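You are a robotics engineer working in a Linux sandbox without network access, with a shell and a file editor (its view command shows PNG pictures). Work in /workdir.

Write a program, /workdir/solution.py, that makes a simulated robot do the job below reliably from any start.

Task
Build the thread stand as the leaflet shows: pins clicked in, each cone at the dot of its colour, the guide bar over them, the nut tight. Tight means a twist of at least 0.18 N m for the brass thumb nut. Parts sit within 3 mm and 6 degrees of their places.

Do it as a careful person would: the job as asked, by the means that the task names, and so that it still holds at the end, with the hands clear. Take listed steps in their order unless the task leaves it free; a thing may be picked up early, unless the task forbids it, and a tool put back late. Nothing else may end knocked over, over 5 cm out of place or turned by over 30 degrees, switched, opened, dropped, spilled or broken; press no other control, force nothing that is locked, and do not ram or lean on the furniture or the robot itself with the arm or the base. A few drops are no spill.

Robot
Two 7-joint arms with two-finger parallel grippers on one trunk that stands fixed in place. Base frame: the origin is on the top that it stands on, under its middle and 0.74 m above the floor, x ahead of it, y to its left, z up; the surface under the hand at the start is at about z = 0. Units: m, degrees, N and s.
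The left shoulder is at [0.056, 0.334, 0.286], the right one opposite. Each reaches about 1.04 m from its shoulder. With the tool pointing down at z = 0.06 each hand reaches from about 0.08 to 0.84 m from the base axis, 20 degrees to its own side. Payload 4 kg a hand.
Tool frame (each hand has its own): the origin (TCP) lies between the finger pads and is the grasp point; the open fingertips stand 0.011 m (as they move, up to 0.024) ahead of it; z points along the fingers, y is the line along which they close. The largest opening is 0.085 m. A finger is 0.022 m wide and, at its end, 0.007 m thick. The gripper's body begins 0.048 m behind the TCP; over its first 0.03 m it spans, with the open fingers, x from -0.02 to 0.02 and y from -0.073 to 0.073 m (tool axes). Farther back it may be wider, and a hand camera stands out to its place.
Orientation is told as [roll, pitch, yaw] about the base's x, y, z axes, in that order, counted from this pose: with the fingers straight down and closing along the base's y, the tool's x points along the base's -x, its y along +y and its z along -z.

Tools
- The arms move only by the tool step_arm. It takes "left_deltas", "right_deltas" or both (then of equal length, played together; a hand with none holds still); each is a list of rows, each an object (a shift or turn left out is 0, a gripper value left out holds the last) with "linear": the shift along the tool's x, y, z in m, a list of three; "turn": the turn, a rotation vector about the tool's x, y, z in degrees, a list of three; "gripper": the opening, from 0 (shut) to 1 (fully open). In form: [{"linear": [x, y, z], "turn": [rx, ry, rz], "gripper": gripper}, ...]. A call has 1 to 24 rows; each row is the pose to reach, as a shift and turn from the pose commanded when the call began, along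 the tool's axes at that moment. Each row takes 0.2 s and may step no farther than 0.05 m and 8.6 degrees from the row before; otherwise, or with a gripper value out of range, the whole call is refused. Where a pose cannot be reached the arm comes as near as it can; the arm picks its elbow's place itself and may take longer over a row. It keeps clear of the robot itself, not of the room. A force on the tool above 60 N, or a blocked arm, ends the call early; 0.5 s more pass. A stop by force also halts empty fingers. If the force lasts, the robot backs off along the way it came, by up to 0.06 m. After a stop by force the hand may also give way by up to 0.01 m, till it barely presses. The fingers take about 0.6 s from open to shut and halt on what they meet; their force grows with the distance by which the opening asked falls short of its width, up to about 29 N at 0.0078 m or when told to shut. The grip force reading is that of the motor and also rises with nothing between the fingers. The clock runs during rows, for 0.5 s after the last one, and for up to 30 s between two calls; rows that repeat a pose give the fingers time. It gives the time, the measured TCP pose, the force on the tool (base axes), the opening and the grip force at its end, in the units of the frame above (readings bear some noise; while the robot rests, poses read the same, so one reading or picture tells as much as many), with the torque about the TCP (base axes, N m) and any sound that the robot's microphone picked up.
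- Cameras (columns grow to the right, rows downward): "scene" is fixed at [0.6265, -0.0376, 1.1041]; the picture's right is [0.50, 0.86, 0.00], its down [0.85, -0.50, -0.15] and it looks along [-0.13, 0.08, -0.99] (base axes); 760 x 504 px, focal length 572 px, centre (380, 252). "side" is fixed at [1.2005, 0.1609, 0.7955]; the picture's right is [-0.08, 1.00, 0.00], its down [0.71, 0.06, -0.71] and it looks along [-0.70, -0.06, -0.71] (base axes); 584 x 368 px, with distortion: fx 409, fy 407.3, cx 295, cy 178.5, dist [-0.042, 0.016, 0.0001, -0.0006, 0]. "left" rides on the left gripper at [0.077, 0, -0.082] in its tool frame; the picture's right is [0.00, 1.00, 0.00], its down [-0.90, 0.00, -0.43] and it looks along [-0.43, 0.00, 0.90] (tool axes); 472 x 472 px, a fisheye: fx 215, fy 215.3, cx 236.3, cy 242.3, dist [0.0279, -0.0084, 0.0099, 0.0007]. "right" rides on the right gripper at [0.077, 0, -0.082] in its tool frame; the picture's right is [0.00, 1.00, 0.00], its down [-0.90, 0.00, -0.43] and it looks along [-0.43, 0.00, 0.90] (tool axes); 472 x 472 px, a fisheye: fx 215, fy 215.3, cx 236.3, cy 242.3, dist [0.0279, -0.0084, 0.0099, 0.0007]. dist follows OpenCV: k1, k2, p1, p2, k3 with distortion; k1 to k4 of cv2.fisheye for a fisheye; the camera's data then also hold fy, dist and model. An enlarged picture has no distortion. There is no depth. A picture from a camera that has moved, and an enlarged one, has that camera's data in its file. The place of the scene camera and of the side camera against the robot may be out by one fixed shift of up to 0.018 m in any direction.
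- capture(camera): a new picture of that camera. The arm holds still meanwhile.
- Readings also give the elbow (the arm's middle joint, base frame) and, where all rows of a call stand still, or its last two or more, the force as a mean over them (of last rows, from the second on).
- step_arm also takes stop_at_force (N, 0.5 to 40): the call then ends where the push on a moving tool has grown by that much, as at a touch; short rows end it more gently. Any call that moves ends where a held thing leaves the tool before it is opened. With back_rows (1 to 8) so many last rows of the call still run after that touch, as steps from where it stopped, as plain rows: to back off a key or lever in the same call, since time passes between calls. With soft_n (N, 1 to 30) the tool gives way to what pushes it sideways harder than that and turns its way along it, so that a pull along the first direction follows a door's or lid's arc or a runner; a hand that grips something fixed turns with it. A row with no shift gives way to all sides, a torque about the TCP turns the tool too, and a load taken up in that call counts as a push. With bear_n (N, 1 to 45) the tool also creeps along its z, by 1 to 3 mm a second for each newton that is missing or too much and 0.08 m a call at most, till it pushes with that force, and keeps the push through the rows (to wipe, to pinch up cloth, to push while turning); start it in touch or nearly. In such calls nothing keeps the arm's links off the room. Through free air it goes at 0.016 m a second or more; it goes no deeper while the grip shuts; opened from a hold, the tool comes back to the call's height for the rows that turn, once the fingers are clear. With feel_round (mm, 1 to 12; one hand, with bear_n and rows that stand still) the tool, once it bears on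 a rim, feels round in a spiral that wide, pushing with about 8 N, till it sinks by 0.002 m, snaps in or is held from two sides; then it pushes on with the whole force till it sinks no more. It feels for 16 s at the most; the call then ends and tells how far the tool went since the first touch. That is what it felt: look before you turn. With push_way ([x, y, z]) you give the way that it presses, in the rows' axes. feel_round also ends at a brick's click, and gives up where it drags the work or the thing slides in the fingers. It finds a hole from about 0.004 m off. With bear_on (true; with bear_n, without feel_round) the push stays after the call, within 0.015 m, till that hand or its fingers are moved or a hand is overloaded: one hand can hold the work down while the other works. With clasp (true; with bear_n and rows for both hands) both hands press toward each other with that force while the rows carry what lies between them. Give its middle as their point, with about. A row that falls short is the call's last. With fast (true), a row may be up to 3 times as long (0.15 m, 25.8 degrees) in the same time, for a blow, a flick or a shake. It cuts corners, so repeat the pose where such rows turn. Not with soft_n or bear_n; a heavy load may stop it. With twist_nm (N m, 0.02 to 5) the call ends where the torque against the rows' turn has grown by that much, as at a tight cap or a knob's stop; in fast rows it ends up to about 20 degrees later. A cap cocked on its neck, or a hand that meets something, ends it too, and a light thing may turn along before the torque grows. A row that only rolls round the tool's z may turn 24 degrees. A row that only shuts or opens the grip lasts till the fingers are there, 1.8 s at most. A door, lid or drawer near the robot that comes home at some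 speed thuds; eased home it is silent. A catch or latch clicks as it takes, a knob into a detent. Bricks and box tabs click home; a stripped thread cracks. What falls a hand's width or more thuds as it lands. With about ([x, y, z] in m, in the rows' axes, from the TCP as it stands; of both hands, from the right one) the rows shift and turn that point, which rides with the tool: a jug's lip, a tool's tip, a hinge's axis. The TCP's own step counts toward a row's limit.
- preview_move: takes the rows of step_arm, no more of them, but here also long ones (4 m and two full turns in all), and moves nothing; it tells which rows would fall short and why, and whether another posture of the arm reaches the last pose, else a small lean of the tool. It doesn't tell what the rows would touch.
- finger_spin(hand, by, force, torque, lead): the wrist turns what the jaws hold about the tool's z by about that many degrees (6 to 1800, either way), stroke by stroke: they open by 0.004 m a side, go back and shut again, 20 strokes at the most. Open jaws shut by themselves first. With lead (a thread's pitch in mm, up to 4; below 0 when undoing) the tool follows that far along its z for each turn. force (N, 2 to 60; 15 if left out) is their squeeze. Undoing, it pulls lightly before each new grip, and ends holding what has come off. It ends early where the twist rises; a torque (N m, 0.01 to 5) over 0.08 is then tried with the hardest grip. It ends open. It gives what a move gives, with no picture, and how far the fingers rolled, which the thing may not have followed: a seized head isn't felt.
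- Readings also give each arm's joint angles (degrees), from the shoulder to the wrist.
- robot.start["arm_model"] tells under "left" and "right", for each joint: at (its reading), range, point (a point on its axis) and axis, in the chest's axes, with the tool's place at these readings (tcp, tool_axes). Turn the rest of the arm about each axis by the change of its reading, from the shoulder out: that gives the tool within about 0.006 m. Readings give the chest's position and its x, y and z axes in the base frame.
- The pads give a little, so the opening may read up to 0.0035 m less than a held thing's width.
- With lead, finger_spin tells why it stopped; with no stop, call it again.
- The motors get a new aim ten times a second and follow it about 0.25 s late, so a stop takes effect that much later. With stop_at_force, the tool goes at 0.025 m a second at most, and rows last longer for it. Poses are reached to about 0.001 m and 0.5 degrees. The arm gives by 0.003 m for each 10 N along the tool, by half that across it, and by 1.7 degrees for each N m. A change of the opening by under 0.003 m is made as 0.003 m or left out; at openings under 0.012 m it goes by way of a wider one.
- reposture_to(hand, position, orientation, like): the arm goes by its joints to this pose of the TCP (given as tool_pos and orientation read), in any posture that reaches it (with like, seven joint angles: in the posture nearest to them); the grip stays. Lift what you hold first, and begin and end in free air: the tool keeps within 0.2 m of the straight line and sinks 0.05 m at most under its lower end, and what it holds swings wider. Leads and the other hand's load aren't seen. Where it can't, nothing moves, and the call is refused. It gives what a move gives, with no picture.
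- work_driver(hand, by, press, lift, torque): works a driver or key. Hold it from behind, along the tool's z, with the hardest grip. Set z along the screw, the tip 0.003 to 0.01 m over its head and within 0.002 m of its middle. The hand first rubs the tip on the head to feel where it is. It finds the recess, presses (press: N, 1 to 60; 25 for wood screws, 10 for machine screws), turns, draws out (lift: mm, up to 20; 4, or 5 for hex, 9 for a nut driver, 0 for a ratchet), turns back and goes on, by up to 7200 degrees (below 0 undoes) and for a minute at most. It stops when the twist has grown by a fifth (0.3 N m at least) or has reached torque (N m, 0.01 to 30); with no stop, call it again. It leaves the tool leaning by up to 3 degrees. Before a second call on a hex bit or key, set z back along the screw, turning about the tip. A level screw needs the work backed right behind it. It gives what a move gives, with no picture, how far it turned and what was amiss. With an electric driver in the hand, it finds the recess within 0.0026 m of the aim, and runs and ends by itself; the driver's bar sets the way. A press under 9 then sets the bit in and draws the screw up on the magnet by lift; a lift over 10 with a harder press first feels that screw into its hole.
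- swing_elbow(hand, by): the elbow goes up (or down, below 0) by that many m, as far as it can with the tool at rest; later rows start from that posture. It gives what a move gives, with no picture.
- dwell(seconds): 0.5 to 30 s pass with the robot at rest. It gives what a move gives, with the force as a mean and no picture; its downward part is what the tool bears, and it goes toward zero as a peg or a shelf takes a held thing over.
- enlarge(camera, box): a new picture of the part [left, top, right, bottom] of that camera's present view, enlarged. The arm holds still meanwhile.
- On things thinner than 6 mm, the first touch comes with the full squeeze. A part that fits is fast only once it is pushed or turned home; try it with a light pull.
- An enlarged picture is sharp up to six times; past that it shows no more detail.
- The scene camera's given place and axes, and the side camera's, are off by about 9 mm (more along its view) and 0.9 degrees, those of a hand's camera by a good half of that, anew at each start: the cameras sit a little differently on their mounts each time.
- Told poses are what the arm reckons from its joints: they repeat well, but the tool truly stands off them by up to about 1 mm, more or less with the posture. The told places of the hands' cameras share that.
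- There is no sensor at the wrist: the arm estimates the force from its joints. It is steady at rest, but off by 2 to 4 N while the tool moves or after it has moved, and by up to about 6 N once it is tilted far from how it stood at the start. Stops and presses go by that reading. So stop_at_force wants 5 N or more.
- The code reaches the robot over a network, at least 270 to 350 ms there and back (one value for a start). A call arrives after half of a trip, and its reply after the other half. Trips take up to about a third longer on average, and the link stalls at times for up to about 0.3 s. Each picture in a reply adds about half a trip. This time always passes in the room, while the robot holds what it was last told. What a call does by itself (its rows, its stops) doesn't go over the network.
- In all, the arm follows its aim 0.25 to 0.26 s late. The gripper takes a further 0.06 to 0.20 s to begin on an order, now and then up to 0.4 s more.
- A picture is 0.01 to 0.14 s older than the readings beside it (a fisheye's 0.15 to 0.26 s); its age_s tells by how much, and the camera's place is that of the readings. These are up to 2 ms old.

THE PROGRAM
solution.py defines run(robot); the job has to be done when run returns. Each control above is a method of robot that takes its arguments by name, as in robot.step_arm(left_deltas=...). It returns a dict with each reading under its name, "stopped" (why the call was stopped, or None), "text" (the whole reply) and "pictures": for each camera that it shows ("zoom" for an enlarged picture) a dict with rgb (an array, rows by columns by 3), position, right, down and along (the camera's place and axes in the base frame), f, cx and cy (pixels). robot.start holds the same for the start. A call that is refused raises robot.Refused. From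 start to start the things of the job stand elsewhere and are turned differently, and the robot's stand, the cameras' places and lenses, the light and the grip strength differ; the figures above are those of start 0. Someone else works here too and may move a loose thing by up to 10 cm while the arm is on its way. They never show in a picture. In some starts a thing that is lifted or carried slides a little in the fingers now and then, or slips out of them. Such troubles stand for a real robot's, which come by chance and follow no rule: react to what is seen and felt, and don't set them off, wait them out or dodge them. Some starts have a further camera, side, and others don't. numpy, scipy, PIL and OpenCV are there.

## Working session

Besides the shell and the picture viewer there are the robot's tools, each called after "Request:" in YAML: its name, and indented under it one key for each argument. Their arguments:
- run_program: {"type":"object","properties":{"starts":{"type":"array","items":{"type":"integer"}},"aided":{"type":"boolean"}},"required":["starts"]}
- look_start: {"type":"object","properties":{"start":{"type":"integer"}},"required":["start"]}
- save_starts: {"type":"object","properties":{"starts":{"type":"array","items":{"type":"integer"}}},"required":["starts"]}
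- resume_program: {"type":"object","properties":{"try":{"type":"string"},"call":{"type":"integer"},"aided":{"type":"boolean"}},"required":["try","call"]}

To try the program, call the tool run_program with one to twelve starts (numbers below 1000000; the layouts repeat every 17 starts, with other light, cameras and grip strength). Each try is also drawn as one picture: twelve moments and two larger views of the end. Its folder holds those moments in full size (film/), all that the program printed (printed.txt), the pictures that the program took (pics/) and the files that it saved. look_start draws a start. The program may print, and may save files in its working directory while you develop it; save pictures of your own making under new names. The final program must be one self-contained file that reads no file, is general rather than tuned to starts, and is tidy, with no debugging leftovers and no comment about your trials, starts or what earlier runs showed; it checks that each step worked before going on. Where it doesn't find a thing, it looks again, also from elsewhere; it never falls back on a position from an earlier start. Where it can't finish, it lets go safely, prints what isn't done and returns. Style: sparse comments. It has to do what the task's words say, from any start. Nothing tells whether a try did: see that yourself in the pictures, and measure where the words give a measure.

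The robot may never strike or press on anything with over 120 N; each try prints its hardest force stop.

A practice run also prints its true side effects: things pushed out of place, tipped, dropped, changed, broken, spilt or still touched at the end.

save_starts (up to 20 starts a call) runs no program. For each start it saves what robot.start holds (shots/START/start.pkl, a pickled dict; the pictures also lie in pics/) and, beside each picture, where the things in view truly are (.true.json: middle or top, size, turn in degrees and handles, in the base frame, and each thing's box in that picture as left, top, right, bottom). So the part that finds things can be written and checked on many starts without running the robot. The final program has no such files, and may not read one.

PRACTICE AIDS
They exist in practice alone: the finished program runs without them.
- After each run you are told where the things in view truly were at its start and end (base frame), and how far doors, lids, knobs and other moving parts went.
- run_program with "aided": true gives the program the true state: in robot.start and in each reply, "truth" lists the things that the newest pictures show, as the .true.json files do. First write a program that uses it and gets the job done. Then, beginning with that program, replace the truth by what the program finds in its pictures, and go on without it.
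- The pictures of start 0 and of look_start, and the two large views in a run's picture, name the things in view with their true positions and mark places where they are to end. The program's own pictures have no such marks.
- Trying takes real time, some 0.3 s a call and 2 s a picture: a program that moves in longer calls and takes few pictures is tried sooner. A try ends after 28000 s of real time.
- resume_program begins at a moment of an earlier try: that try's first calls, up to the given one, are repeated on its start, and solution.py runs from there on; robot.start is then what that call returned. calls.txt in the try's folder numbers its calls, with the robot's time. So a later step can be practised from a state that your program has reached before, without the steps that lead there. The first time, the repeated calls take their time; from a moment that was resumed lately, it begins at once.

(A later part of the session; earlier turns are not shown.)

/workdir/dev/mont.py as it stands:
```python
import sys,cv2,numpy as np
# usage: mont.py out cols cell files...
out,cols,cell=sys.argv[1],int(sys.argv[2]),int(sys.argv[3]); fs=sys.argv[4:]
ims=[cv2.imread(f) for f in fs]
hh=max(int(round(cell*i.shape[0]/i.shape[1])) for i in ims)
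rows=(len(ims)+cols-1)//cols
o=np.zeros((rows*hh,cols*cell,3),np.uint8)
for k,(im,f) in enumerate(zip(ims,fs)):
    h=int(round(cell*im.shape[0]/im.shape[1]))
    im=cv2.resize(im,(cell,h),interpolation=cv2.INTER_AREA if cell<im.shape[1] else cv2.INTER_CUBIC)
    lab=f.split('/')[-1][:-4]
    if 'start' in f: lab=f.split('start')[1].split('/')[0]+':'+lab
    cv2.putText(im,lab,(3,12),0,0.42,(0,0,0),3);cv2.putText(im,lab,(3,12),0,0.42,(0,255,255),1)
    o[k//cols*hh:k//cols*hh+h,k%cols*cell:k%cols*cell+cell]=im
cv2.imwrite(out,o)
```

```bash
cd /workdir && cat src/a_geom.py src/b_parts.py
```

```text
"""Builds the thread stand: pins, cone holders, cones, mast, guide bar, thumb nut."""
import itertools
import math

import cv2
import numpy as np
from scipy import ndimage
from scipy.optimize import least_squares
from scipy.spatial.transform import Rotation

MM = 0.001
UP = np.array([0.0, 0.0, 1.0])
HANDS = ("left", "right")
TOOL_DOWN = np.diag([-1.0, 1.0, -1.0])


class Trouble(Exception):
    """A step did not work; it may be tried again."""


def wrap(angle, period=360.0):
    return (angle + period / 2) % period - period / 2


def unit(v):
    return v / (np.linalg.norm(v, axis=-1, keepdims=True) + 1e-12)


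def heading(v):
    return math.degrees(math.atan2(v[1], v[0]))


def rot(axis, degrees):
    x, y, z = axis
    k = np.array([[0.0, -z, y], [z, 0.0, -x], [-y, x, 0.0]])
    a = math.radians(degrees)
    return np.eye(3) + math.sin(a) * k + (1 - math.cos(a)) * k @ k


def turn_of(matrix):
    return Rotation.from_matrix(matrix).as_rotvec(degrees=True)


class Pose:
    def __init__(self, p, R=None):
        self.p = np.array(p, float)
        self.R = np.eye(3) if R is None else np.array(R, float)

    def __mul__(self, other):
        return Pose(self.p + self.R @ other.p, self.R @ other.R)

    def __call__(self, points):
        return np.asarray(points, float) @ self.R.T + self.p

    def inv(self):
        return Pose(-self.R.T @ self.p, self.R.T)

    def moved(self, shift):
        return Pose(self.p + shift, self.R)

    def raised(self, dz):
        return self.moved(UP * dz)

    def nudged(self, step):
        """Shifted and turned (radians) along its own axes."""
        return self * Pose(step[:3], Rotation.from_rotvec(step[3:6]).as_matrix())

    def toward(self, other, share):
        turn = Rotation.from_rotvec(turn_of(self.R.T @ other.R) * share, degrees=True)
        return Pose(self.p + (other.p - self.p) * share, self.R @ turn.as_matrix())

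    def gap(self, other):
        return np.linalg.norm(self.p - other.p), np.linalg.norm(turn_of(self.R.T @ other.R))

    @property
    def yaw(self):
        return heading(self.R[:, 0])

    @property
    def tilt(self):
        return math.degrees(math.acos(np.clip(self.R[2, 2], -1, 1)))


def upright(p, yaw=0.0):
    return Pose(p, rot(UP, yaw))


def tool_pose(p, yaw, lean=0.0):
    """Fingers down; a lean above 0 lifts the side with the camera."""
    return Pose(p, rot(UP, yaw) @ rot((0, 1, 0), lean) @ TOOL_DOWN)


class Kinematics:
    """One arm's joints, for planning with the elbow up."""

    def __init__(self, start, hand):
        model = start["arm_model"][hand]
        chest = Pose(start["chest position"], np.array(start["chest axes"]).T)
        self.at = np.array(model["at"], float)
        self.low, self.high = np.array(model["range"], float).T
        self.points = chest(model["point"])
        self.axes = unit(np.array(model["axis"], float) @ chest.R.T)
        self.tool = chest * Pose(model["tcp"], Rotation.from_matrix(np.array(model["tool_axes"]).T).as_matrix())
        self.shoulder = np.array([*self.points[0, :2], self.points[1, 2]])
        self.upper = np.linalg.norm(self.points[3] - self.points[1])
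        self.fore = np.linalg.norm(self.points[5] - self.points[3])
        self.hand = np.linalg.norm(self.tool.p - self.points[5])
        self.home = np.array([0.0, 30.0, 0.0, 80.0, 0.0, 70.0, 0.0])

    def forward(self, q):
        R, t = np.eye(3), np.zeros(3)
        points, axes = np.empty((7, 3)), np.empty((7, 3))
        for i in range(7):
            points[i], axes[i] = R @ self.points[i] + t, R @ self.axes[i]
            turn = rot(axes[i], q[i] - self.at[i])
            R, t = turn @ R, turn @ (t - points[i]) + points[i]
        return Pose(t, R) * self.tool, points, axes

    def solve(self, pose):
        """Joint angles with the elbow up, or None where the pose is out of reach."""
        to_wrist = pose.p - pose.R[:, 2] * self.hand - self.shoulder
        reach = np.linalg.norm(to_wrist)
        if not abs(self.upper - self.fore) + 0.02 < reach < self.upper + self.fore - 0.004:
            return None
        q = self.home.copy()
        _, points, axes = self.forward(q)
        q[0] = wrap(heading(to_wrist) - heading(np.cross(axes[1], UP))) * np.sign(axes[0, 2])
        q[3] = math.degrees(math.acos((reach ** 2 - self.upper ** 2 - self.fore ** 2) / (2 * self.upper * self.fore)))
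        q[1] = math.degrees(math.acos(to_wrist[2] / reach) - math.asin(self.fore * math.sin(math.radians(q[3])) / reach))
        _, points, axes = self.forward(q)
        fore, z = unit(points[5] - points[3]), pose.R[:, 2]
        bend = math.degrees(math.acos(np.clip(fore @ z, -1, 1)))
        q[5] = bend
        q[4] = self._angle(axes[4], self.forward(q)[0].R[:, 2], z)
        now, _, axes = self.forward(q)
        q[6] = self._angle(axes[6], now.R[:, 0], pose.R[:, 0])
        return q

    @staticmethod
    def _angle(axis, a, b):
        return math.degrees(math.atan2(axis @ np.cross(a, b), a @ b - (a @ axis) * (b @ axis)))

    def margin(self, q):
        """Degrees to the nearest joint limit or stretched elbow."""
        if q is None:
            return -99.0
        return min((q - self.low).min(), (self.high - q).min(), q[3] - 15, q[5] - 5, 100 - abs(q[4]))


# Shapes of the parts, given in mm with z up from the part's foot. An edge is a row of
# point, tangent, polarity (+1: darker inside, -1: brighter inside, 0: either) and weight.

def circle(x, y, z, r, polarity=0, weight=1.0):
    a = np.linspace(0, 2 * np.pi, int(np.clip(5 * r, 20, 56)), endpoint=False)
    c, s, o = np.cos(a), np.sin(a), np.ones_like(a)
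    return np.c_[(x + r * c) * MM, (y + r * s) * MM, z * MM * o, -s, c, 0 * o, polarity * o, weight * o]


def line(a, b, polarity=0, weight=1.0, count=None):
    a, b = np.array(a, float), np.array(b, float)
    count = count or int(np.clip(np.linalg.norm(b - a) / 5, 7, 36))
    t = np.linspace(0.15, 0.85, count)[:, None] if count <= 8 else (np.arange(count)[:, None] + 0.5) / count
    return np.c_[(a + (b - a) * t) * MM, np.tile([*unit(b - a), polarity, weight], (count, 1))]


def outline(corners, z, polarity=0, weight=1.0):
    return np.vstack([line((*a, z), (*b, z), polarity, weight) for a, b in zip(corners, corners[1:] + corners[:1])])


def rectangle(x, y, z, hx, hy, polarity=0, weight=1.0):
    return outline([(x - hx, y - hy), (x + hx, y - hy), (x + hx, y + hy), (x - hx, y + hy)], z, polarity, weight)


class Part:
    """boxes: (x, y, half x, half y, z0, z1); rounds: (z0, z1, r0, r1) about the z axis."""

    def __init__(self, name, top, edges, boxes=(), rounds=(), period=0, flanks=()):
        self.name, self.top, self.period = name, top * MM, period
        self.edges = np.vstack(edges)
        self.boxes, self.rounds, self.flanks = (np.array(s, float) * MM for s in (boxes, rounds, flanks))
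        self.radius = np.linalg.norm(self.edges[:, :2], axis=1).max()
        balls = []
        for z0, z1, r0, r1 in self.rounds:
            for t, a in itertools.product(np.linspace(0, 1, 2 + int((z1 - z0) / 0.02)), np.arange(8) * np.pi / 4):
                r = r0 + (r1 - r0) * t
                balls.append((r * math.cos(a), r * math.sin(a), z0 + (z1 - z0) * t, 0))
        for x, y, hx, hy, z0, z1 in self.boxes:
            spans = ((x - hx, x + hx), (y - hy, y + hy), (z0, z1), (0, 0))
            balls += itertools.product(*({*np.linspace(a, b, 2 + int((b - a) / 0.02))} for a, b in spans))
        self.balls = np.array(balls)

    def distance(self, points):
        x, y, z = np.moveaxis(points, -1, 0)
        nearest = np.full(x.shape, 9.0)
        gaps = [(abs(x - cx) - hx, abs(y - cy) - hy, abs(z - (z0 + z1) / 2) - (z1 - z0) / 2)
                for cx, cy, hx, hy, z0, z1 in self.boxes]
        gaps += [(np.hypot(x, y) - np.interp(z, (z0, z1), (r0, r1)), abs(z - (z0 + z1) / 2) - (z1 - z0) / 2)
                 for z0, z1, r0, r1 in self.rounds]
        for gap in map(np.array, gaps):
            outside = np.sqrt((np.maximum(gap, 0) ** 2).sum(0))
            nearest = np.minimum(nearest, outside + np.minimum(gap.max(0), 0))
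        return nearest

    def edges_from(self, eye):
        """The fixed edges and the outlines of the round flanks as seen from a point."""
        edges = [self.edges]
        for z0, z1, r0, r1 in self.flanks:
            cosine = (r0 + (r1 - r0) / (z1 - z0) * (eye[2] - z0)) / max(np.hypot(*eye[:2]), 1e-6)
            if abs(cosine) < 0.8:
                for a in math.atan2(eye[1], eye[0]) + math.acos(cosine) * np.array([1, -1]):
                    c, s = math.cos(a), math.sin(a)
                    ends = np.array([[r0 * c, r0 * s, z0], [r1 * c, r1 * s, z1]]) / MM
                    edges.append(line(*ends, count=18))
        return np.vstack(edges)


PLATE_TOP = 20 * MM
HOLES = [np.array([x, 0.0, 20.0]) * MM for x in (-78, 0, 78)]
DOTS = [np.array([x, -37.4, 20.3]) * MM for x in (-78, 0, 78)]
SOCKET = np.array([0.0, 65.0, 48.0]) * MM
PIN_SEATS = [np.array([x, 0.0, 6.0]) * MM for x in (-75, -28, 19)]
MAST_SEAT = np.array([72.0, 0.0, 4.0]) * MM
SHOULDER = 225 * MM
BAR_HOLE = np.array([0.0, 65.0, 0.0]) * MM

BASE = Part(
    "base", 20,
    [circle(x, 0, 20, 5.2, 1) for x in (-78, 0, 78)] + [circle(x, -37.4, 20.3, 6) for x in (-78, 0, 78)]
    + [rectangle(0, 65, 48, 7.2, 7.2, 1), rectangle(0, 19.3, 20, 118, 67, 0, 0.15),
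       rectangle(0, 19.3, 0, 118, 67, 0, 0.05)],
    boxes=[(0, 19.3, 118, 67, 0, 20), (0, 65, 13.7, 13.7, 20, 48)], period=360)
BLOCK = Part(
    "pin block", 26, [rectangle(0, 0, 26, 100, 35), rectangle(0, 0, 0, 100, 35, 0, 0.3)],
    boxes=[(0, 0, 100, 35, 0, 26)], period=180)
PIN = Part(
    "pin", 90, [circle(0, 0, 89.5, 4.8), circle(0, 0, 0.8, 5)], rounds=[(0, 90, 5, 5)], flanks=[(2, 86, 5, 5)])
HOLDER = Part(
    "cone holder", 50,
    [circle(0, 0, 50, 5.25, 1), circle(0, 0, 50, 12, 0, 0.3), circle(0, 0, 4, 26), circle(0, 0, 0, 26, 0, 0.3)],
    rounds=[(0, 4, 26, 26), (4, 46, 19.5, 14.3), (46, 50, 14.3, 12)], flanks=[(14, 44, 18.3, 14.55)])
CONE = Part(
    "cone", 105, [circle(0, 0, 105, 8, 1), circle(0, 0, 105, 11.3, 0, 0.2), circle(0, 0, 6, 29, 0, 0.3)],
    rounds=[(0, 6, 26, 26), (6, 90, 29, 20), (90, 105, 12, 11.3)], flanks=[(10, 86, 28.6, 20.4)])
MAST = Part(
    "mast", 225,
    [rectangle(0, 0, 225, 7, 7), rectangle(0, 0, 1, 7, 7), circle(0, 0, 245, 1.8, 0, 0.3)]
    + [line((x, y, 2), (x, y, 222)) for x in (-7, 7) for y in (-7, 7)],
    boxes=[(0, 0, 7, 7, 0, 225), (0, 0, 4.5, 4.5, 225, 234)], rounds=[(234, 245, 3, 3)], period=90)
BAR = Part(
    "guide bar", 10,
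    [circle(x, 0, 10.3, r, p) for x in (-78, 0, 78) for r, p in ((5.2, -1), (2.5, 1))]
    + [rectangle(0, 65, 10, 4.7, 4.7, 0, 0.3),
       outline([(-88, -7), (88, -7), (88, 7), (12, 7), (12, 77), (-12, 77), (-12, 7), (-88, 7)], 10, 0, 0.15)],
    boxes=[(0, 0, 88, 7, 0, 10), (0, 42, 12, 35, 0, 10)], period=360)
NUT = Part(
    "nut", 15, [circle(0, 0, 15, 3.2, 1), circle(0, 0, 15, 13.8, 0, 0.5), circle(0, 0, 3, 13.8, 0, 0.2)],
    rounds=[(0, 3, 7, 7), (3, 15, 13.8, 13.8)])


class Thing:
    """A part at a place: loose, or fixed to the thing or hand that carries it."""

    def __init__(self, part, pose, parent=None, colour=None):
        self.part, self.local, self.parent, self.colour = part, pose, parent, colour

    @property
    def pose(self):
        return self.parent.pose * self.local if self.parent else self.local

    def put(self, pose, parent=None):
        self.parent, self.local = parent, parent.pose.inv() * pose if parent else pose

    def distance(self, points):
        return self.part.distance(self.pose.inv()(points))

    def __str__(self):
        return f"{self.colour} {self.part.name}" if self.colour else self.part.name


def fingertip(opening):
    """How far the fingertips stand ahead of the TCP."""
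    return 0.011 + math.sqrt(0.05715 ** 2 - (opening / 2 - 0.0057) ** 2) - 0.0437


def hand_balls(opening):
    """The hand as balls (x, y, z, radius) in the tool frame; the pads come first."""
    y, tip = opening / 2 / MM, fingertip(opening) / MM
    pads = [(x, y + 3.7, tip - z, 3.7) for x in (-7.5, 0, 7.5) for z in (3.5, 11, 18.5, 26, 33.5)]
    side = [(x, y + 9, tip - z, 5.5) for x in (-6, 6) for z in (11, 20, 29)]
    for t in np.linspace(0, 1, 5):
        side += [(x, y + 22 + (38 - y) * t, (tip - 43) * (1 - t) - 82 * t, 9.5) for x in (-6, 6)]
        side += [(x, y + 10 + (3 - y) * t, (tip - 43) * (1 - t) - 76 * t, 9) for x in (-11, 11)]
    side += [(0, 14, -65, 20), (0, 34, -76, 18), (0, 14, -100, 27), (-41, 7, -88, 14), (-41, 7, -103, 14),
             (62, 32, -146, 18), (62, 10, -146, 18)]
    middle = [(0, 0, -z, r) for z, r in ((120, 39), (150, 39), (185, 40), (225, 44), (270, 48), (310, 50))]
    middle += [(73, 0, -95, 17), (87, 0, -92, 17), (50, 0, -110, 12)]
    mirror = np.array([1, -1, 1, 1])
    return np.vstack([pads, pads * mirror, side, side * mirror, middle]) * MM
```

```bash
cd /workdir && cat src/c_vision.py
```

```text
def picture_pose(picture):
    axes = np.array([picture["right"], picture["down"], picture["along"]], float).T
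    return Pose(picture["position"], Rotation.from_matrix(axes).as_matrix())


def lens(picture, points):
    """Pixels of points given in the camera's own frame."""
    x, y, z = np.moveaxis(points, -1, 0)
    if picture.get("model") == "fisheye":
        r = np.hypot(x, y) + 1e-12
        angle = np.arctan2(r, z)
        scale = angle * np.polyval([*picture["dist"][3::-1], 1], angle ** 2) / r
    else:
        scale = 1 / np.maximum(z, 1e-4)
    fx, fy = picture["f"], picture.get("fy", picture["f"])
    return np.stack([picture["cx"] + fx * x * scale, picture["cy"] + fy * y * scale], -1)


class Fit:
    def __init__(self, pose, support=0.0, seen=0.0, spread=None):
        self.pose, self.support, self.seen, self.spread = pose, support, seen, spread

    def good(self, support=0.7, seen=0.3):
        return self.support >= support and self.seen >= seen


class View:
    """A picture with its camera's corrected place; balls are the fingers that block it."""

    def __init__(self, picture, correction=np.zeros(6), balls=()):
        self.picture, self.balls = picture, balls
        self.told = picture_pose(picture)
        self.camera = self.told.nudged(correction)
        self.rgb = cv2.GaussianBlur(np.asarray(picture["rgb"], np.float32), (0, 0), 0.6)

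    def project(self, points):
        return lens(self.picture, self.camera.inv()(points))

    def pixel(self, point):
        return max(self.camera.inv()(point)[2], 0.02) / self.picture["f"]

    def shows(self, points, border=4):
        uv = self.project(points)
        return ((uv > border) & (uv < np.array(self.rgb.shape[1::-1]) - border)).all(-1)

    def sample(self, uv):
        flat = (uv.reshape(-1, uv.shape[-2], 2) - 0.5).astype(np.float32)
        colours = [ndimage.map_coordinates(self.rgb[..., k], flat[..., ::-1].transpose(2, 0, 1), order=1,
                                           mode="nearest") for k in range(3)]
        return np.stack(colours, -1).reshape(*uv.shape[:-1], 3)

    def colour(self, pose, edges):
        points = pose(edges[:, :3])
        return np.median(self.sample(self.project(points)[None])[0], axis=0)

    def free(self, points, own, others):
        """Which points nothing hides."""
        rays = unit(self.camera.p - points)
        free = self.shows(points)
        for *centre, radius in self.balls:
            offset = centre - points
            along = (offset * rays).sum(1)
            free &= (along < 0) | ((offset ** 2).sum(1) - along ** 2 > (radius + 0.7 * MM) ** 2)
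        steps = np.r_[1, 2, 3.5, 5, 7, np.arange(10, 130, 4), np.arange(130, 280, 6)] * MM
        march = points[:, None] + rays[:, None] * steps[:, None]
        free &= (own.distance(march) > -0.25 * MM).all(1)
        low, high = march[..., :2].min((0, 1)), march[..., :2].max((0, 1))
        for other in others:
            reach = other.part.radius + other.part.top * math.sin(math.radians(other.pose.tilt)) + 0.01
            if (other.pose.p[:2] > low - reach).all() and (other.pose.p[:2] < high + reach).all():
                free &= (other.distance(march) > np.minimum(1.5 * MM, 0.2 * steps) - 0.5 * MM).all(1)
        return free

    def find_edges(self, points, tangents, polarity, reach):
        """Looks across each edge; gives the pixels found, the normals and which were found."""
        uv = self.project(points)
        along = unit(self.project(points + tangents * 1e-4) - uv)
        normal = np.c_[-along[:, 1], along[:, 0]]
        offsets = np.arange(-math.ceil(2 * reach) - 3, math.ceil(2 * reach) + 3.5) / 2
        strip = uv[:, None, None] + np.array([-1.2, 0, 1.2])[:, None, None] * along[:, None, None]
        colours = self.sample(strip + offsets[:, None] * normal[:, None, None])
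        across = (colours[:, :, 4:] - colours[:, :, :-4]).mean(1) / 2
        sideways = np.linalg.norm(colours[:, 2, 2:-2] - colours[:, 0, 2:-2], axis=-1) / 2.4
        size = np.linalg.norm(across, axis=-1)
        strength = np.where(polarity[:, None] == 0, size, across.sum(-1) / math.sqrt(3) * polarity[:, None])
        offsets = offsets[2:-2]
        peak = (strength[:, 1:-1] >= strength[:, :-2]) & (strength[:, 1:-1] > strength[:, 2:])
        peak &= (strength[:, 1:-1] > 2.5) & (sideways[:, 1:-1] < 0.6 * size[:, 1:-1] + 0.7)
        merit = peak * np.sqrt(abs(strength[:, 1:-1])) * np.exp(-0.7 * (offsets[1:-1] / reach) ** 2)
        rows, best = np.arange(len(uv)), merit.argmax(1) + 1
        a, b, c = (strength[rows, best + k] for k in (-1, 0, 1))
        offset = offsets[best] + 0.25 * np.clip((c - a) / np.maximum(2 * b - a - c, 1e-6), -1, 1)
        return uv + normal * offset[:, None], normal, merit.max(1) > 0

    def fit(self, part, pose, slack, reach=4 * MM, others=()):
        """Fits a part's edges. slack: how far it may be off along (m) and about (degrees) its axes."""
        slack = np.maximum(np.r_[slack[:3], np.radians(slack[3:])], 1e-6)
        step, pixel = np.zeros(6), self.pixel(pose([0, 0, part.top / 2]))
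        reach = max(reach / pixel, 2.5)
        for stage, span in enumerate((reach, reach * 0.6, max(reach / 3, 2), max(reach / 6, 1.5), 1.5)):
            now = pose.nudged(step)
            if stage in (0, 2):
                edges = part.edges_from(now.inv()(self.camera.p))
                total = edges[:, 7].sum()
                edges = edges[self.free(now(edges[:, :3]), Thing(part, now), others)]
                if len(edges) < 8:
                    return Fit(pose)
            found, normal, valid = self.find_edges(now(edges[:, :3]), edges[:, 3:6] @ now.R.T, edges[:, 6], span)

            def misses(x):
                return ((self.project(pose.nudged(x)(edges[:, :3])) - found) * normal).sum(1)

            miss = misses(step)
            slopes = np.array([(misses(step + d) - miss) / 1e-5 for d in np.eye(6) * 1e-5]).T
            change = np.zeros(6)
            for scale in np.maximum(span * np.array([1, 0.5, 0.3, 0.25, 0.25]), 0.5):
                weight = valid * edges[:, 7] / (1 + ((miss + slopes @ change) / scale) ** 2) ** 2 / (2 * scale) ** 2
                normal_matrix = slopes.T @ (slopes * weight[:, None]) + np.diag(slack ** -2)
                change = -np.linalg.solve(normal_matrix, slopes.T @ (weight * miss) + step / slack ** 2)
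            step += change
        hit = valid & (abs(misses(step)) < max(1.0, 0.3 * MM / pixel))
        weight = edges[:, 7]
        spread = np.sqrt(np.diag(np.linalg.inv(normal_matrix)))
        return Fit(pose.nudged(step), weight[hit].sum() / weight.sum(), weight.sum() / total, spread)

    def candidates(self, part, centre, radius, foot=0.0, yaws=None, most=6):
        """Likely upright places of a part, from the edges of its top face."""
        z = foot + part.top
        edges = part.edges[abs(part.edges[:, 2] - part.top) < MM]
        fine = max(0.8 * self.pixel([*centre[:2], z]), 0.4 * MM)
        shrink = max(1, round((1.8 if part.radius > 0.05 else 0.6) * MM / fine))
        cell = fine * shrink
        size = cv2.getOptimalDFTSize(int(2 * (radius + part.radius) / cell) + 8)
        axis = (np.arange(size * shrink) - (size // 2 + 0.5) * shrink + 0.5) * fine
        grid = np.stack(np.broadcast_arrays(centre[0] + axis[None], centre[1] + axis[:, None], z), -1)
        uv = (self.project(grid) - 0.5).astype(np.float32)
        flat = cv2.remap(self.rgb, uv[..., 0], uv[..., 1], cv2.INTER_LINEAR, borderMode=cv2.BORDER_REPLICATE)
        gx, gy = (cv2.Sobel(flat, cv2.CV_32F, *order) / 8 for order in ((1, 0), (0, 1)))
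        power = (gx * gx + gy * gy).sum(-1) + 16
        field = np.dstack([(gx * gx - gy * gy).sum(-1), 2 * (gx * gy).sum(-1)]) / power[..., None]
        field = cv2.resize(field * self.shows(grid, 1)[..., None], (size, size), interpolation=cv2.INTER_AREA)
        spectrum = cv2.dft(cv2.GaussianBlur(field, (0, 0), 0.8), flags=cv2.DFT_COMPLEX_OUTPUT)
        if yaws is None:
            yaws = np.arange(0, part.period, 2.5 if part.radius > 0.05 else 6) if part.period else [0]
        best, best_yaw = np.zeros((size, size), np.float32), np.zeros((size, size))
        for yaw in yaws:
            turn = rot(UP, yaw)
            at, tangent = np.round(edges[:, :3] @ turn.T / cell).astype(int), edges[:, 3:6] @ turn.T
            stencil = np.zeros((size, size, 2), np.float32)
            tx, ty = tangent[:, 0], tangent[:, 1]
            np.add.at(stencil, (at[:, 1] % size, at[:, 0] % size), np.c_[ty * ty - tx * tx, -2 * tx * ty] / len(edges))
            product = cv2.mulSpectrums(spectrum, cv2.dft(stencil, flags=cv2.DFT_COMPLEX_OUTPUT), 0, conjB=True)
            score = cv2.idft(product, flags=cv2.DFT_SCALE)[..., 0]
            best_yaw[score > best] = yaw
            best = np.maximum(best, score)
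        axis = (np.arange(size) - size // 2) * cell
        best *= np.hypot(axis[None], axis[:, None]) <= radius
        peaks = (best == ndimage.maximum_filter(best, int(6 * MM / cell) | 1)) & (best > max(0.14, 0.45 * best.max()))
        ranked = sorted(zip(*np.nonzero(peaks)), key=lambda ij: -best[ij])[:most]
        return [upright([centre[0] + axis[j], centre[1] + axis[i], foot], best_yaw[i, j]) for i, j in ranked]

    def find(self, part, centre, radius, foot=0.0, others=(), depth=1.0 * MM, yaws=None, most=6):
        """All upright parts of a kind near a place, the best first."""
        slack = [5 * MM, 5 * MM, depth, 0, 0, 3 if part.period else 0]
        reach = (4 if part.radius > 0.05 else 1.5) * MM
        fits = [self.fit(part, pose, slack, reach, others) for pose in self.candidates(part, centre, radius, foot, yaws, most)]
        return sorted((f for f in fits if f.seen > 0.25), key=lambda f: -f.support)


def name_colour(sample, neutral):
    r, g, b = sample / np.maximum(neutral, 1)
    if b > 1.35 * r:
        return "blue"
    if r > 1.5 * b and r > 0.4:
        return "yellow" if g - b > 0.4 * (r - b) else "red"
    return "black"


def cone_colour(view, pose):
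    return name_colour(view.colour(pose, circle(0, 0, 91, 16.5)), view.colour(pose, circle(0, 0, 105, 9.6)))


def dot_colours(view, pose):
    return [name_colour(view.colour(pose, circle(*dot / MM, 3)), view.colour(pose, circle(*dot / MM, 8.3))) for dot in DOTS]


def looks_right(view, part, pose):
    """Tells a part from a chance match of edges by its shades."""
    def shade(*shape):
        return view.colour(pose, shape[0](*shape[1:]))

    if part is BASE:
        return shade(circle, 0, 0, 20, 2).sum() < 0.8 * shade(circle, 0, 0, 20, 9).sum()
    if part is BLOCK:
        inside, around = shade(rectangle, 0, 0, 26, 90, 25), shade(rectangle, 0, 0, 0, 125, 60)
        return inside[0] > 1.15 * inside[2] and inside[0] > 1.08 * inside[1] and 0.2 < inside[1] / around[1] < 0.85
    if part is BAR:
        return all(shade(circle, x, 0, 10, 3.8).sum() > 1.2 * shade(rectangle, 0, 35, 10, 6, 15).sum() for x in (-78, 0, 78))
    if part is NUT:
        face = shade(circle, 0, 0, 15, 9)
        return shade(circle, 0, 0, 15, 1.2).sum() < 0.7 * face.sum() and face[0] >= face[2]
    if part is HOLDER:
        return shade(circle, 0, 0, 50, 2.5).sum() < 0.7 * shade(circle, 0, 0, 50, 8.5).sum()
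    return True
```

```bash
cd /workdir && cat src/d_arm.py src/e_cell.py dev/debug.py dev/x1.py dev/mk.sh
```

```text
FULL_OPEN = 0.085
TRUNK_RADIUS = 0.06


def split(pose):
    """Yaw and lean of a tool pose."""
    return heading(pose.R[:, 1]) - 90, math.degrees(math.atan2(pose.R[2, 0], -pose.R[2, 2]))


class Arm:
    def __init__(self, cell, hand):
        self.cell, self.hand = cell, hand
        self.kin = Kinematics(cell.reply, hand)
        self.lens = cell.reply["pictures"][hand]
        self.mounts = [self.pose.inv() * picture_pose(self.lens)]
        self.correction = np.zeros(6)
        self.calibrated = False
        self.held = None

    def reading(self, name):
        return np.array(self.cell.reply[f"{self.hand}_{name}"], float)

    @property
    def pose(self):
        turn = Rotation.from_euler("xyz", self.reading("orientation"), degrees=True)
        return Pose(self.reading("tool_pos"), turn.as_matrix() @ TOOL_DOWN)

    @property
    def opening(self):
        return float(np.clip(self.reading("opening"), 0, FULL_OPEN))

    @property
    def mount(self):
        turns = Rotation.from_matrix([m.R for m in self.mounts])
        return Pose(np.median([m.p for m in self.mounts], axis=0), turns.mean().as_matrix())

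    def bearing(self, point):
        return heading(np.array(point[:2]) - self.kin.shoulder[:2])

    def balls(self, pose=None, opening=None):
        balls = hand_balls(self.opening if opening is None else opening)
        balls[:, :3] = (pose or self.pose)(balls[:, :3])
        return balls

    def clearance(self, poses, opening=None, skip=(), load=True):
        """For each pose, the least distance of the hand and its load from anything else."""
        balls = hand_balls(self.opening if opening is None else opening)
        if self.held and load:
            carried = self.held.part.balls.copy()
            carried[:, :3] = self.held.local(carried[:, :3])
            balls = np.vstack([balls, carried])
        points = np.array([pose(balls[:, :3]) for pose in poses])
        gaps = np.minimum(points[..., 2], np.hypot(points[..., 0], points[..., 1]) - TRUNK_RADIUS)
        low, high = points.min((0, 1)) - 0.1, points.max((0, 1)) + 0.1
        for thing in self.cell.things:
            at, size = thing.pose.p, max(thing.part.radius, thing.part.top)
            if thing is not self.held and thing not in skip and (at > low - size).all() and (at < high + size).all():
                gaps = np.minimum(gaps, thing.distance(points))
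        for other in self.cell.arms:
            if other is not self and np.linalg.norm(points[:, 0] - other.pose.p, axis=1).min() < 0.45:
                for *centre, radius in other.balls():
                    gaps = np.minimum(gaps, np.linalg.norm(points - centre, axis=-1) - radius)
        return (gaps - balls[:, 3]).min(1)

    def margin(self, pose):
        return self.kin.margin(self.kin.solve(pose))

    def play(self, poses, opening=None, **options):
        """Runs through the poses, a row each; True unless the robot stopped it."""
        for first in range(0, len(poses), 24):
            origin = self.pose.inv()
            rows = [{"linear": (origin * pose).p.tolist(), "turn": turn_of((origin * pose).R).tolist()}
                    for pose in poses[first:first + 24]]
            if opening is not None:
                rows[0]["gripper"] = float(np.clip(opening / FULL_OPEN, 0, 1))
            if self.cell.call("step_arm", **{f"{self.hand}_deltas": rows}, **options)["stopped"]:
                return False
        return True

    def slide(self, goal, step=0.02, rest=0, **options):
        """A straight move."""
        start = self.pose
        shift, turn = start.gap(goal)
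        count = max(1, math.ceil(shift / step), math.ceil(turn / 7))
        return self.play([start.toward(goal, min(1, k / count)) for k in range(1, count + rest + 1)], **options)

    def settle(self, goal, tolerance=0.2 * MM):
        for _ in range(4):
            self.slide(goal, rest=1)
            shift, turn = self.pose.gap(goal)
            if shift < tolerance and turn < 0.15:
                break

    def grip(self, opening):
        self.play([self.pose] * 2, opening)

    def route(self, goal, height, pull):
        """Up, across and down; pull draws the high part toward the shoulder."""
        start = self.pose
        (yaw0, lean0), (yaw1, lean1) = split(start), split(goal)
        yaw0 += 360 * math.floor((self.bearing(start.p) - yaw0) / 360 + 1)
        yaw1 += 360 * math.floor((self.bearing(goal.p) - yaw1) / 360 + 1)
        corners = [np.r_[start.p, yaw0, lean0], np.r_[goal.p, yaw1, lean1]]
        if height:
            above = [np.r_[c[:2], max(c[2], height), c[3:]] for c in corners]
            for corner in above:
                outward = corner[:2] - self.kin.shoulder[:2]
                corner[:2] -= unit(outward) * pull * np.sign(np.linalg.norm(outward) - 0.45)
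            corners[1:1] = above
        corners = np.array(corners)
        legs = np.diff(corners, axis=0)
        rows = np.maximum(np.linalg.norm(legs[:, :3], axis=1) / (0.03 if self.held else 0.042),
                          np.hypot(legs[:, 3], legs[:, 4]) / 7.5)
        marks = np.r_[0, np.cumsum(rows + 1e-6)]
        ramp = np.r_[0.3, 0.65, np.ones(max(0, math.ceil(marks[-1] - 1.9))), 0.65, 0.3]
        at = np.cumsum(ramp) / ramp.sum() * marks[-1]
        path = np.array([np.interp(at, marks, column) for column in corners.T]).T
        return [tool_pose(row[:3], row[3], row[4]) for row in path[:-1]] + [goal]

    def travel(self, goal, opening=None):
        """Goes through free air by the lowest clear route."""
        wide = max(self.opening, opening or 0)
        ends = self.clearance([self.pose, goal], wide)
        low = min(self.pose.p[2], goal.p[2])
        best = None
        for pull, height in itertools.product((0, 0.05, 0.1), [0, *np.arange(low + 0.03, 0.56, 0.03)]):
            path = self.route(goal, height, pull)
            joints = [self.kin.solve(pose) for pose in path]
            if min(map(self.kin.margin, joints)) < min(2, self.margin(self.pose) - 1):
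                continue
            way = np.array([[np.linalg.norm(pose.p - end.p) for end in (self.pose, goal)] for pose in path])
            wanted = np.minimum(self.cell.berth, (ends - 2 * MM + 0.12 * np.maximum(way - 0.03, 0)).min(1))
            lack = (wanted - self.clearance(path, wide)).max()
            if best is None or lack < best[0]:
                best = lack, path
            if lack <= 0:
                break
        if best is None or best[0] > 0.6 * self.cell.berth:
            raise Trouble(f"the {self.hand} arm has no clear route")
        arrived = self.play(best[1] + [goal], opening)
        if not arrived or self.pose.gap(goal)[0] > 0.01 or self.pose.gap(goal)[1] > 3:
            raise Trouble(f"the {self.hand} arm did not get there")

    def raise_elbow(self):
        """Returns the elbow to the top, which the plans assume."""
        if abs(self.reading("joint angles")[2]) > 10:
            self.cell.call("swing_elbow", hand=self.hand, by=0.3)

    def reposture(self, goal):
        orientation = Rotation.from_matrix(goal.R @ TOOL_DOWN).as_euler("xyz", degrees=True)
        self.cell.call("reposture_to", hand=self.hand, position=goal.p.tolist(), orientation=orientation.tolist(),
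                       like=self.kin.solve(goal).tolist())

    @property
    def park_pose(self):
        bearing = 55 * np.sign(self.kin.shoulder[1])
        return tool_pose([*(self.kin.shoulder + rot(UP, bearing) @ [0.4, 0, 0])[:2], 0.44], bearing + 180)

    def park(self):
        if self.pose.gap(self.park_pose)[0] > 0.02:
            self.travel(tool_pose([*self.pose.p[:2], max(self.pose.p[2], 0.36)], *split(self.pose)))
            self.reposture(self.park_pose)

    def look(self, points, border=0.012):
        """An enlarged picture of these points from the hand's camera."""
        inside = (self.pose * self.mount).nudged(self.correction).inv()(np.atleast_2d(points))
        pad = self.lens["f"] * border / np.linalg.norm(inside, axis=1).min()
        picture = self.cell.enlarge(self.hand, self.lens, lens(self.lens, inside), pad)
        seen = self.pose.inv() * picture_pose(picture)
        if len(self.mounts) < 30:
            self.mounts.append(seen)
        view = View(picture, self.correction, self.balls())
        view.tool = view.told * self.mount.inv()
        return view

    def aim(self, point, distance, yaw, lean):
        """The tool pose from which the camera looks straight at a point."""
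        pose = tool_pose(point, yaw, lean)
        return pose.moved(-pose.R @ self.mount([0, 0, distance]))


KIT = {BASE: 1, BAR: 1, CONE: 4, HOLDER: 3, BLOCK: 1, NUT: 1}
REST_TOP = 14 * MM
BASE_MARKS = np.array([*HOLES, *DOTS, SOCKET])


class Cell:
    """The robot and what is known of the table."""

    def __init__(self, robot):
        self.robot, self.reply = robot, robot.start
        self.scene = robot.start["pictures"]["scene"]
        self.scene_shift = np.zeros(3)
        self.things = []
        self.berth = 0.06
        self.heard = ""
        self.arms = [Arm(self, hand) for hand in HANDS]

    def call(self, name, **arguments):
        try:
            reply = getattr(self.robot, name)(**arguments)
        except self.robot.Refused as refusal:
            raise Trouble(f"{name} was refused: {refusal}") from None
        if "left_tool_pos" in reply:
            self.reply = reply
            self.heard += reply["text"]
        return reply

    def enlarge(self, camera, picture, pixels, pad):
        size = np.array(np.shape(picture["rgb"])[1::-1])
        low, high = pixels.min(0) - pad, pixels.max(0) + pad
        half = np.minimum(size * max(((high - low) / size).max(), 1 / 6), size) / 2
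        middle = np.clip((low + high) / 2, half, size - half)
        box = np.r_[middle - half, middle + half].round().astype(int).tolist()
        return self.call("enlarge", camera=camera, box=box)["pictures"]["zoom"]

    def all(self, part):
        return [thing for thing in self.things if thing.part is part]

    @property
    def base(self):
        return self.all(BASE)[0]

    def others(self, thing):
        return [other for other in self.things if other is not thing]

    def scene_view(self, centre, radius):
        camera = picture_pose(self.scene).moved(self.scene_shift)
        inside = camera.inv()([centre])
        picture = self.enlarge("scene", self.scene, lens(self.scene, inside), self.scene["f"] * radius / inside[0, 2])
        return View(picture, np.r_[camera.R.T @ self.scene_shift, 0, 0, 0])

    def spot(self, view, part, centre, radius, known, depth=1.0 * MM, foot=None):
        """Parts of a kind in a view, other than the known things."""
        if foot is None:
            foot = REST_TOP if part is BAR else 0.0
        found = []
        for fit in view.find(part, centre, radius, foot, known, depth, most=8):
            middle = fit.pose(part.balls[:, :3].mean(0))
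            taken = any(thing.distance(middle) < 0.012 for thing in known + found)
            if fit.good(0.72, 0.45) and not taken and looks_right(view, part, fit.pose):
                found.append(Thing(part, upright([*fit.pose.p[:2], foot], fit.pose.yaw)))
                found[-1].colour = cone_colour(view, fit.pose) if part is CONE else None
        return found

    def survey(self):
        """Finds the kit in the scene camera's view."""
        seen = []
        for x, y in ((0.45, 0.12), (0.25, -0.1), (0.68, 0.34), (0.25, 0.25), (0.6, -0.1), (0.55, 0.5), (0.8, 0.1)):
            missing = [part for part, count in KIT.items() if len(self.all(part)) < count]
            if not missing:
                break
            view = self.scene_view([x, y, 0.03], 0.24)
            for part in missing:
                depth = 0.01 if part.radius > 0.05 else 3 * MM
                self.things += self.spot(view, part, (x, y), 0.36, self.things, depth)[:KIT[part] - len(self.all(part))]

    def calibrate(self, arm):
        """Finds how the hand's camera truly sits, from views of the base."""
        base = self.base
        centre = base.pose([0, 0.014, PLATE_TOP])
        outward = centre[:2] - arm.kin.shoulder[:2]
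        spot = arm.kin.shoulder[:2] + unit(outward) * np.clip(np.linalg.norm(outward), 0.36, 0.58)
        bearing = arm.bearing(spot)
        poses = [tool_pose([*spot, 0.29], bearing + turn) for turn in (180, 290)]
        poses += [tool_pose([*spot, 0.185], bearing + turn) for turn in (300, 180, 60)]
        poses += [tool_pose([*spot, 0.29], bearing + 70)]
        poses += [arm.aim(centre + rot(UP, bearing) @ [along, 0, 0], 0.33, bearing + turn, 22)
                  for along, turn in ((-0.06, 110), (0.07, 150))]
        sights = []
        for pose in poses:
            if arm.margin(pose) < 4 or arm.clearance([pose], FULL_OPEN)[0] < 0.02:
                continue
            arm.travel(pose, FULL_OPEN)
            view = arm.look(base.pose(BASE_MARKS), 0.02 if sights else 0.045)
            yaws = base.pose.yaw + np.arange(-5, 6, 2.5)
            fits = view.find(BASE, base.pose.p, 0.045, 0, self.others(base), 8 * MM, yaws, most=2)
            if fits and fits[0].good():
                fit = view.fit(BASE, fits[0].pose, [0.01] * 3 + [2] * 3, 1.5 * MM, self.others(base))
                sights.append((view, view.project(fit.pose(BASE_MARKS))))
                base.put(upright([*fit.pose.p[:2], 0], fit.pose.yaw))
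        if len(sights) < 5:
            raise Trouble("too few views of the base")

        def misses(x):
            marks = upright(x[6:9], math.degrees(x[9]))(BASE_MARKS)
            slips = x[10:].reshape(-1, 6)
            rows = [(lens(view.picture, view.told.nudged(x[:6] + slip).inv()(marks)) - pixels).ravel() / 0.1
                    for (view, pixels), slip in zip(sights, slips)]
            return np.concatenate([*rows, (slips / ([0.2 * MM] * 3 + [0.0005] * 3)).ravel(), x[:6] / 0.01, [x[8] / MM]])

        guess = np.r_[arm.correction, base.pose.p, math.radians(base.pose.yaw), np.zeros(6 * len(sights))]
        x = least_squares(misses, guess, x_scale=1e-3).x
        self.note("calibrated", arm.hand, x[:3] / MM, np.degrees(x[3:6]), x[6:9] / MM, math.degrees(x[9]), len(sights), x[10:].reshape(-1, 6) / MM)
        if abs(x[10:].reshape(-1, 6)[:, :3]).max() > 1.2 * MM:
            raise Trouble("the views of the base disagree")
        arm.correction, arm.calibrated = x[:6], True
        base.put(upright(x[6:9], math.degrees(x[9])))

    def note(self, *what):
        pass


# ---- development only ----
import json, time, traceback
np.set_printoptions(precision=2, suppress=True, linewidth=200)
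LOG = open('log.txt', 'w', buffering=1)
CALLS = [0]
def note(self, *what):
    print(CALLS[0], f"{self.reply['time_s']:.0f}s", *[round(w, 3) if isinstance(w, float) else w for w in what], file=LOG)
Cell.note = note
_call = Cell.call
def call(self, name, **k):
    CALLS[0] += 1
    r = _call(self, name, **k)
    if 'left_tool_pos' in r:
        h = k.get('hand') or ('left' if 'left_deltas' in k else 'right')
        ex = [l for l in r['text'].split('\n') if not l.startswith(('time_s', 'left_', 'right_', 'chest')) and 'joints allow' not in l]
        print('  c', CALLS[0], name[:9], h[0], len(k.get(h + '_deltas', [])), {a: b for a, b in k.items() if 'deltas' not in a and a not in ('hand', 'like', 'position', 'orientation')} or '',
              r[h + '_tool_pos'], r[h + '_orientation'], 'F', r[h + '_contact_force'], 'T', r[h + '_ft_torque'], 'o', r[h + '_opening'], r[h + '_finger_force'],
              'j3', r[h + '_joint angles'][2], 'j7', r[h + '_joint angles'][6], ex or '', file=LOG)
    return r
Cell.call = call
def show(view, things, name, others=()):
    im = np.ascontiguousarray(view.picture['rgb'][..., ::-1]).copy()
    for part, pose in things:
        e = part.edges_from(pose.inv()(view.camera.p)); P = pose(e[:, :3]); fr = view.free(P, Thing(part, pose), others)
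        for u in view.project(P[fr]): cv2.circle(im, (int((u[0] - .5) * 16), int((u[1] - .5) * 16)), 9, (0, 255, 0), -1, cv2.LINE_AA, 4)
    cv2.imwrite(f'v{CALLS[0]:03d}_{name}.png', im)
def run(robot):
    c=Cell(robot); L,R=c.arms
    c.call('step_arm',**{a.hand+'_deltas':[dict(linear=(a.pose.R.T@UP*(.42-a.pose.p[2])*i/5).tolist()) for i in range(1,6)] for a in c.arms})
    for a in c.arms: a.reposture(a.park_pose)
    c.survey()
    for t in c.things: c.note(t,t.pose.p/MM,t.pose.yaw)
    blk=c.all(BLOCK)[0]
    if blk.pose.R[0,0]<0: blk.put(blk.pose*upright([0,0,0],180))
    pins=[Thing(PIN,Pose(p),blk) for p in PIN_SEATS]; mast=Thing(MAST,Pose(MAST_SEAT),blk); c.things+=pins+[mast]
    p0=c.base.pose.p.copy()
    c.calibrate(R); d=c.base.pose.p-p0; d[2]=0
    for t in c.things:
        if t.parent is None and t is not c.base: t.put(t.pose.moved(d))
    c.berth=.03
    R.raise_elbow()
    for i,pin in enumerate(pins):
        yaw=blk.pose.yaw-45; lean=-12 if i==2 else 0
        G=tool_pose(pin.pose([0,0,.078]),yaw,lean)
        R.travel(G.raised(.07),.03)
        v=R.look([blk.pose([x,y,.026]) for x in(-.1,.1) for y in(-.035,.035)],.02)
        f=v.find(BLOCK,blk.pose.p,.03,0,c.others(blk),yaws=blk.pose.yaw+np.arange(-5,6,2.5))
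        if f: c.note('block',f[0].pose.p/MM,f[0].pose.yaw,f[0].support,f[0].seen); blk.put(f[0].pose); show(v,[(BLOCK,blk.pose)]+[(PIN,p.pose) for p in pins],'blk')
        v=R.look([pin.pose([0,0,z]) for z in(.02,.09)],.01)
        f=v.fit(PIN,pin.pose,[.003,.003,.0005,1,1,0],3*MM,c.others(pin)); c.note('pin',(f.pose.p-pin.pose.p)/MM,f.pose.tilt,f.support,f.seen,f.spread/MM); show(v,[(PIN,f.pose)],'pin')
        pin.put(f.pose,blk)
        G=tool_pose(pin.pose([0,0,.078]),yaw,lean)
        R.slide(G.raised(.01)); R.settle(G); R.grip(0); pin.put(pin.pose,R); R.held=pin
        R.slide(R.pose.raised(.05),.01)
        H=c.base.pose(HOLES[i]); goal=Pose(H,pin.pose.R)*pin.local.inv()
        R.travel(goal.raised(.03).moved(goal.R[:,1]*.018))
        v=R.look([*c.base.pose(BASE_MARKS)]); f=v.fit(BASE,c.base.pose,[.003,.003,.002,0,0,1],2*MM,c.others(c.base)); c.note('base',(f.pose.p-c.base.pose.p)/MM,f.pose.yaw,f.support,f.seen,f.spread/MM); c.base.put(f.pose)
        show(v,[(BASE,f.pose)],'base',c.others(c.base))
        v=R.look([pin.pose([0,0,0]),pin.pose([0,0,.06])],.008); f=v.fit(PIN,v.tool*pin.local,[.002,.001,.002,1,2,0],2*MM); show(v,[(PIN,f.pose)],'held')
        new=v.tool.inv()*f.pose; c.note('held',pin.local.p/MM,new.p/MM,turn_of(new.R),f.support,f.seen,f.spread/MM)
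        pin.local=new
        goal=R.pose.moved(c.base.pose(HOLES[i])-pin.pose.p+R.pose.R[:,1]*[0,.0008,.002][i])
        R.settle(goal.raised(.004))
        v=R.look([pin.pose([0,0,0])],.015); show(v,[],'over')
        R.slide(goal.raised(-.018),.002,stop_at_force=8); c.note('depth',(pin.pose.p-H)/MM)
        R.play([R.pose]*3,bear_n=15,feel_round=3,push_way=(R.pose.R.T@-UP).tolist()); c.note('depth',(pin.pose.p-H)/MM)
        R.play([R.pose]*8,bear_n=30,push_way=(R.pose.R.T@-UP).tolist()); c.note('depth',(pin.pose.p-H)/MM)
        v=R.look([pin.pose([0,0,z]) for z in(.0,.09)],.01); show(v,[(PIN,pin.pose)],'in')
        R.grip(.03); pin.put(pin.pose,c.base); R.held=None
        R.slide(R.pose.raised(.06))
        v=R.look([pin.pose([0,0,z]) for z in(.0,.09)],.01); f=v.fit(PIN,pin.pose,[.001,.001,.005,1,1,0],4*MM,c.others(pin)); show(v,[(PIN,f.pose)],'after');c.note('after',(f.pose.p-H)/MM,f.pose.tilt,f.support)
        R.raise_elbow()
#!/bin/bash
cd /workdir; cat src/[a-z]_*.py > solution.py; for f in "$@"; do cat dev/$f.py >> solution.py; done; python3 -m py_compile solution.py
```

```bash
cd /workdir && cat runs/008_start0/printed.txt | tail -20; python3 dev/mont.py tmp/m.png 4 400 runs/008_start0/pics/0{09,12,15,17,20,23,25,28,30}_zoom.png
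```

```text
Traceback (most recent call last):
  File "solution.py", line 846, in run
    c.calibrate(R); d=c.base.pose.p-p0; d[2]=0
    ~~~~~~~~~~~^^^
  File "solution.py", line 789, in calibrate
    raise Trouble("too few views of the base")
<run_path>.Trouble: too few views of the base
```

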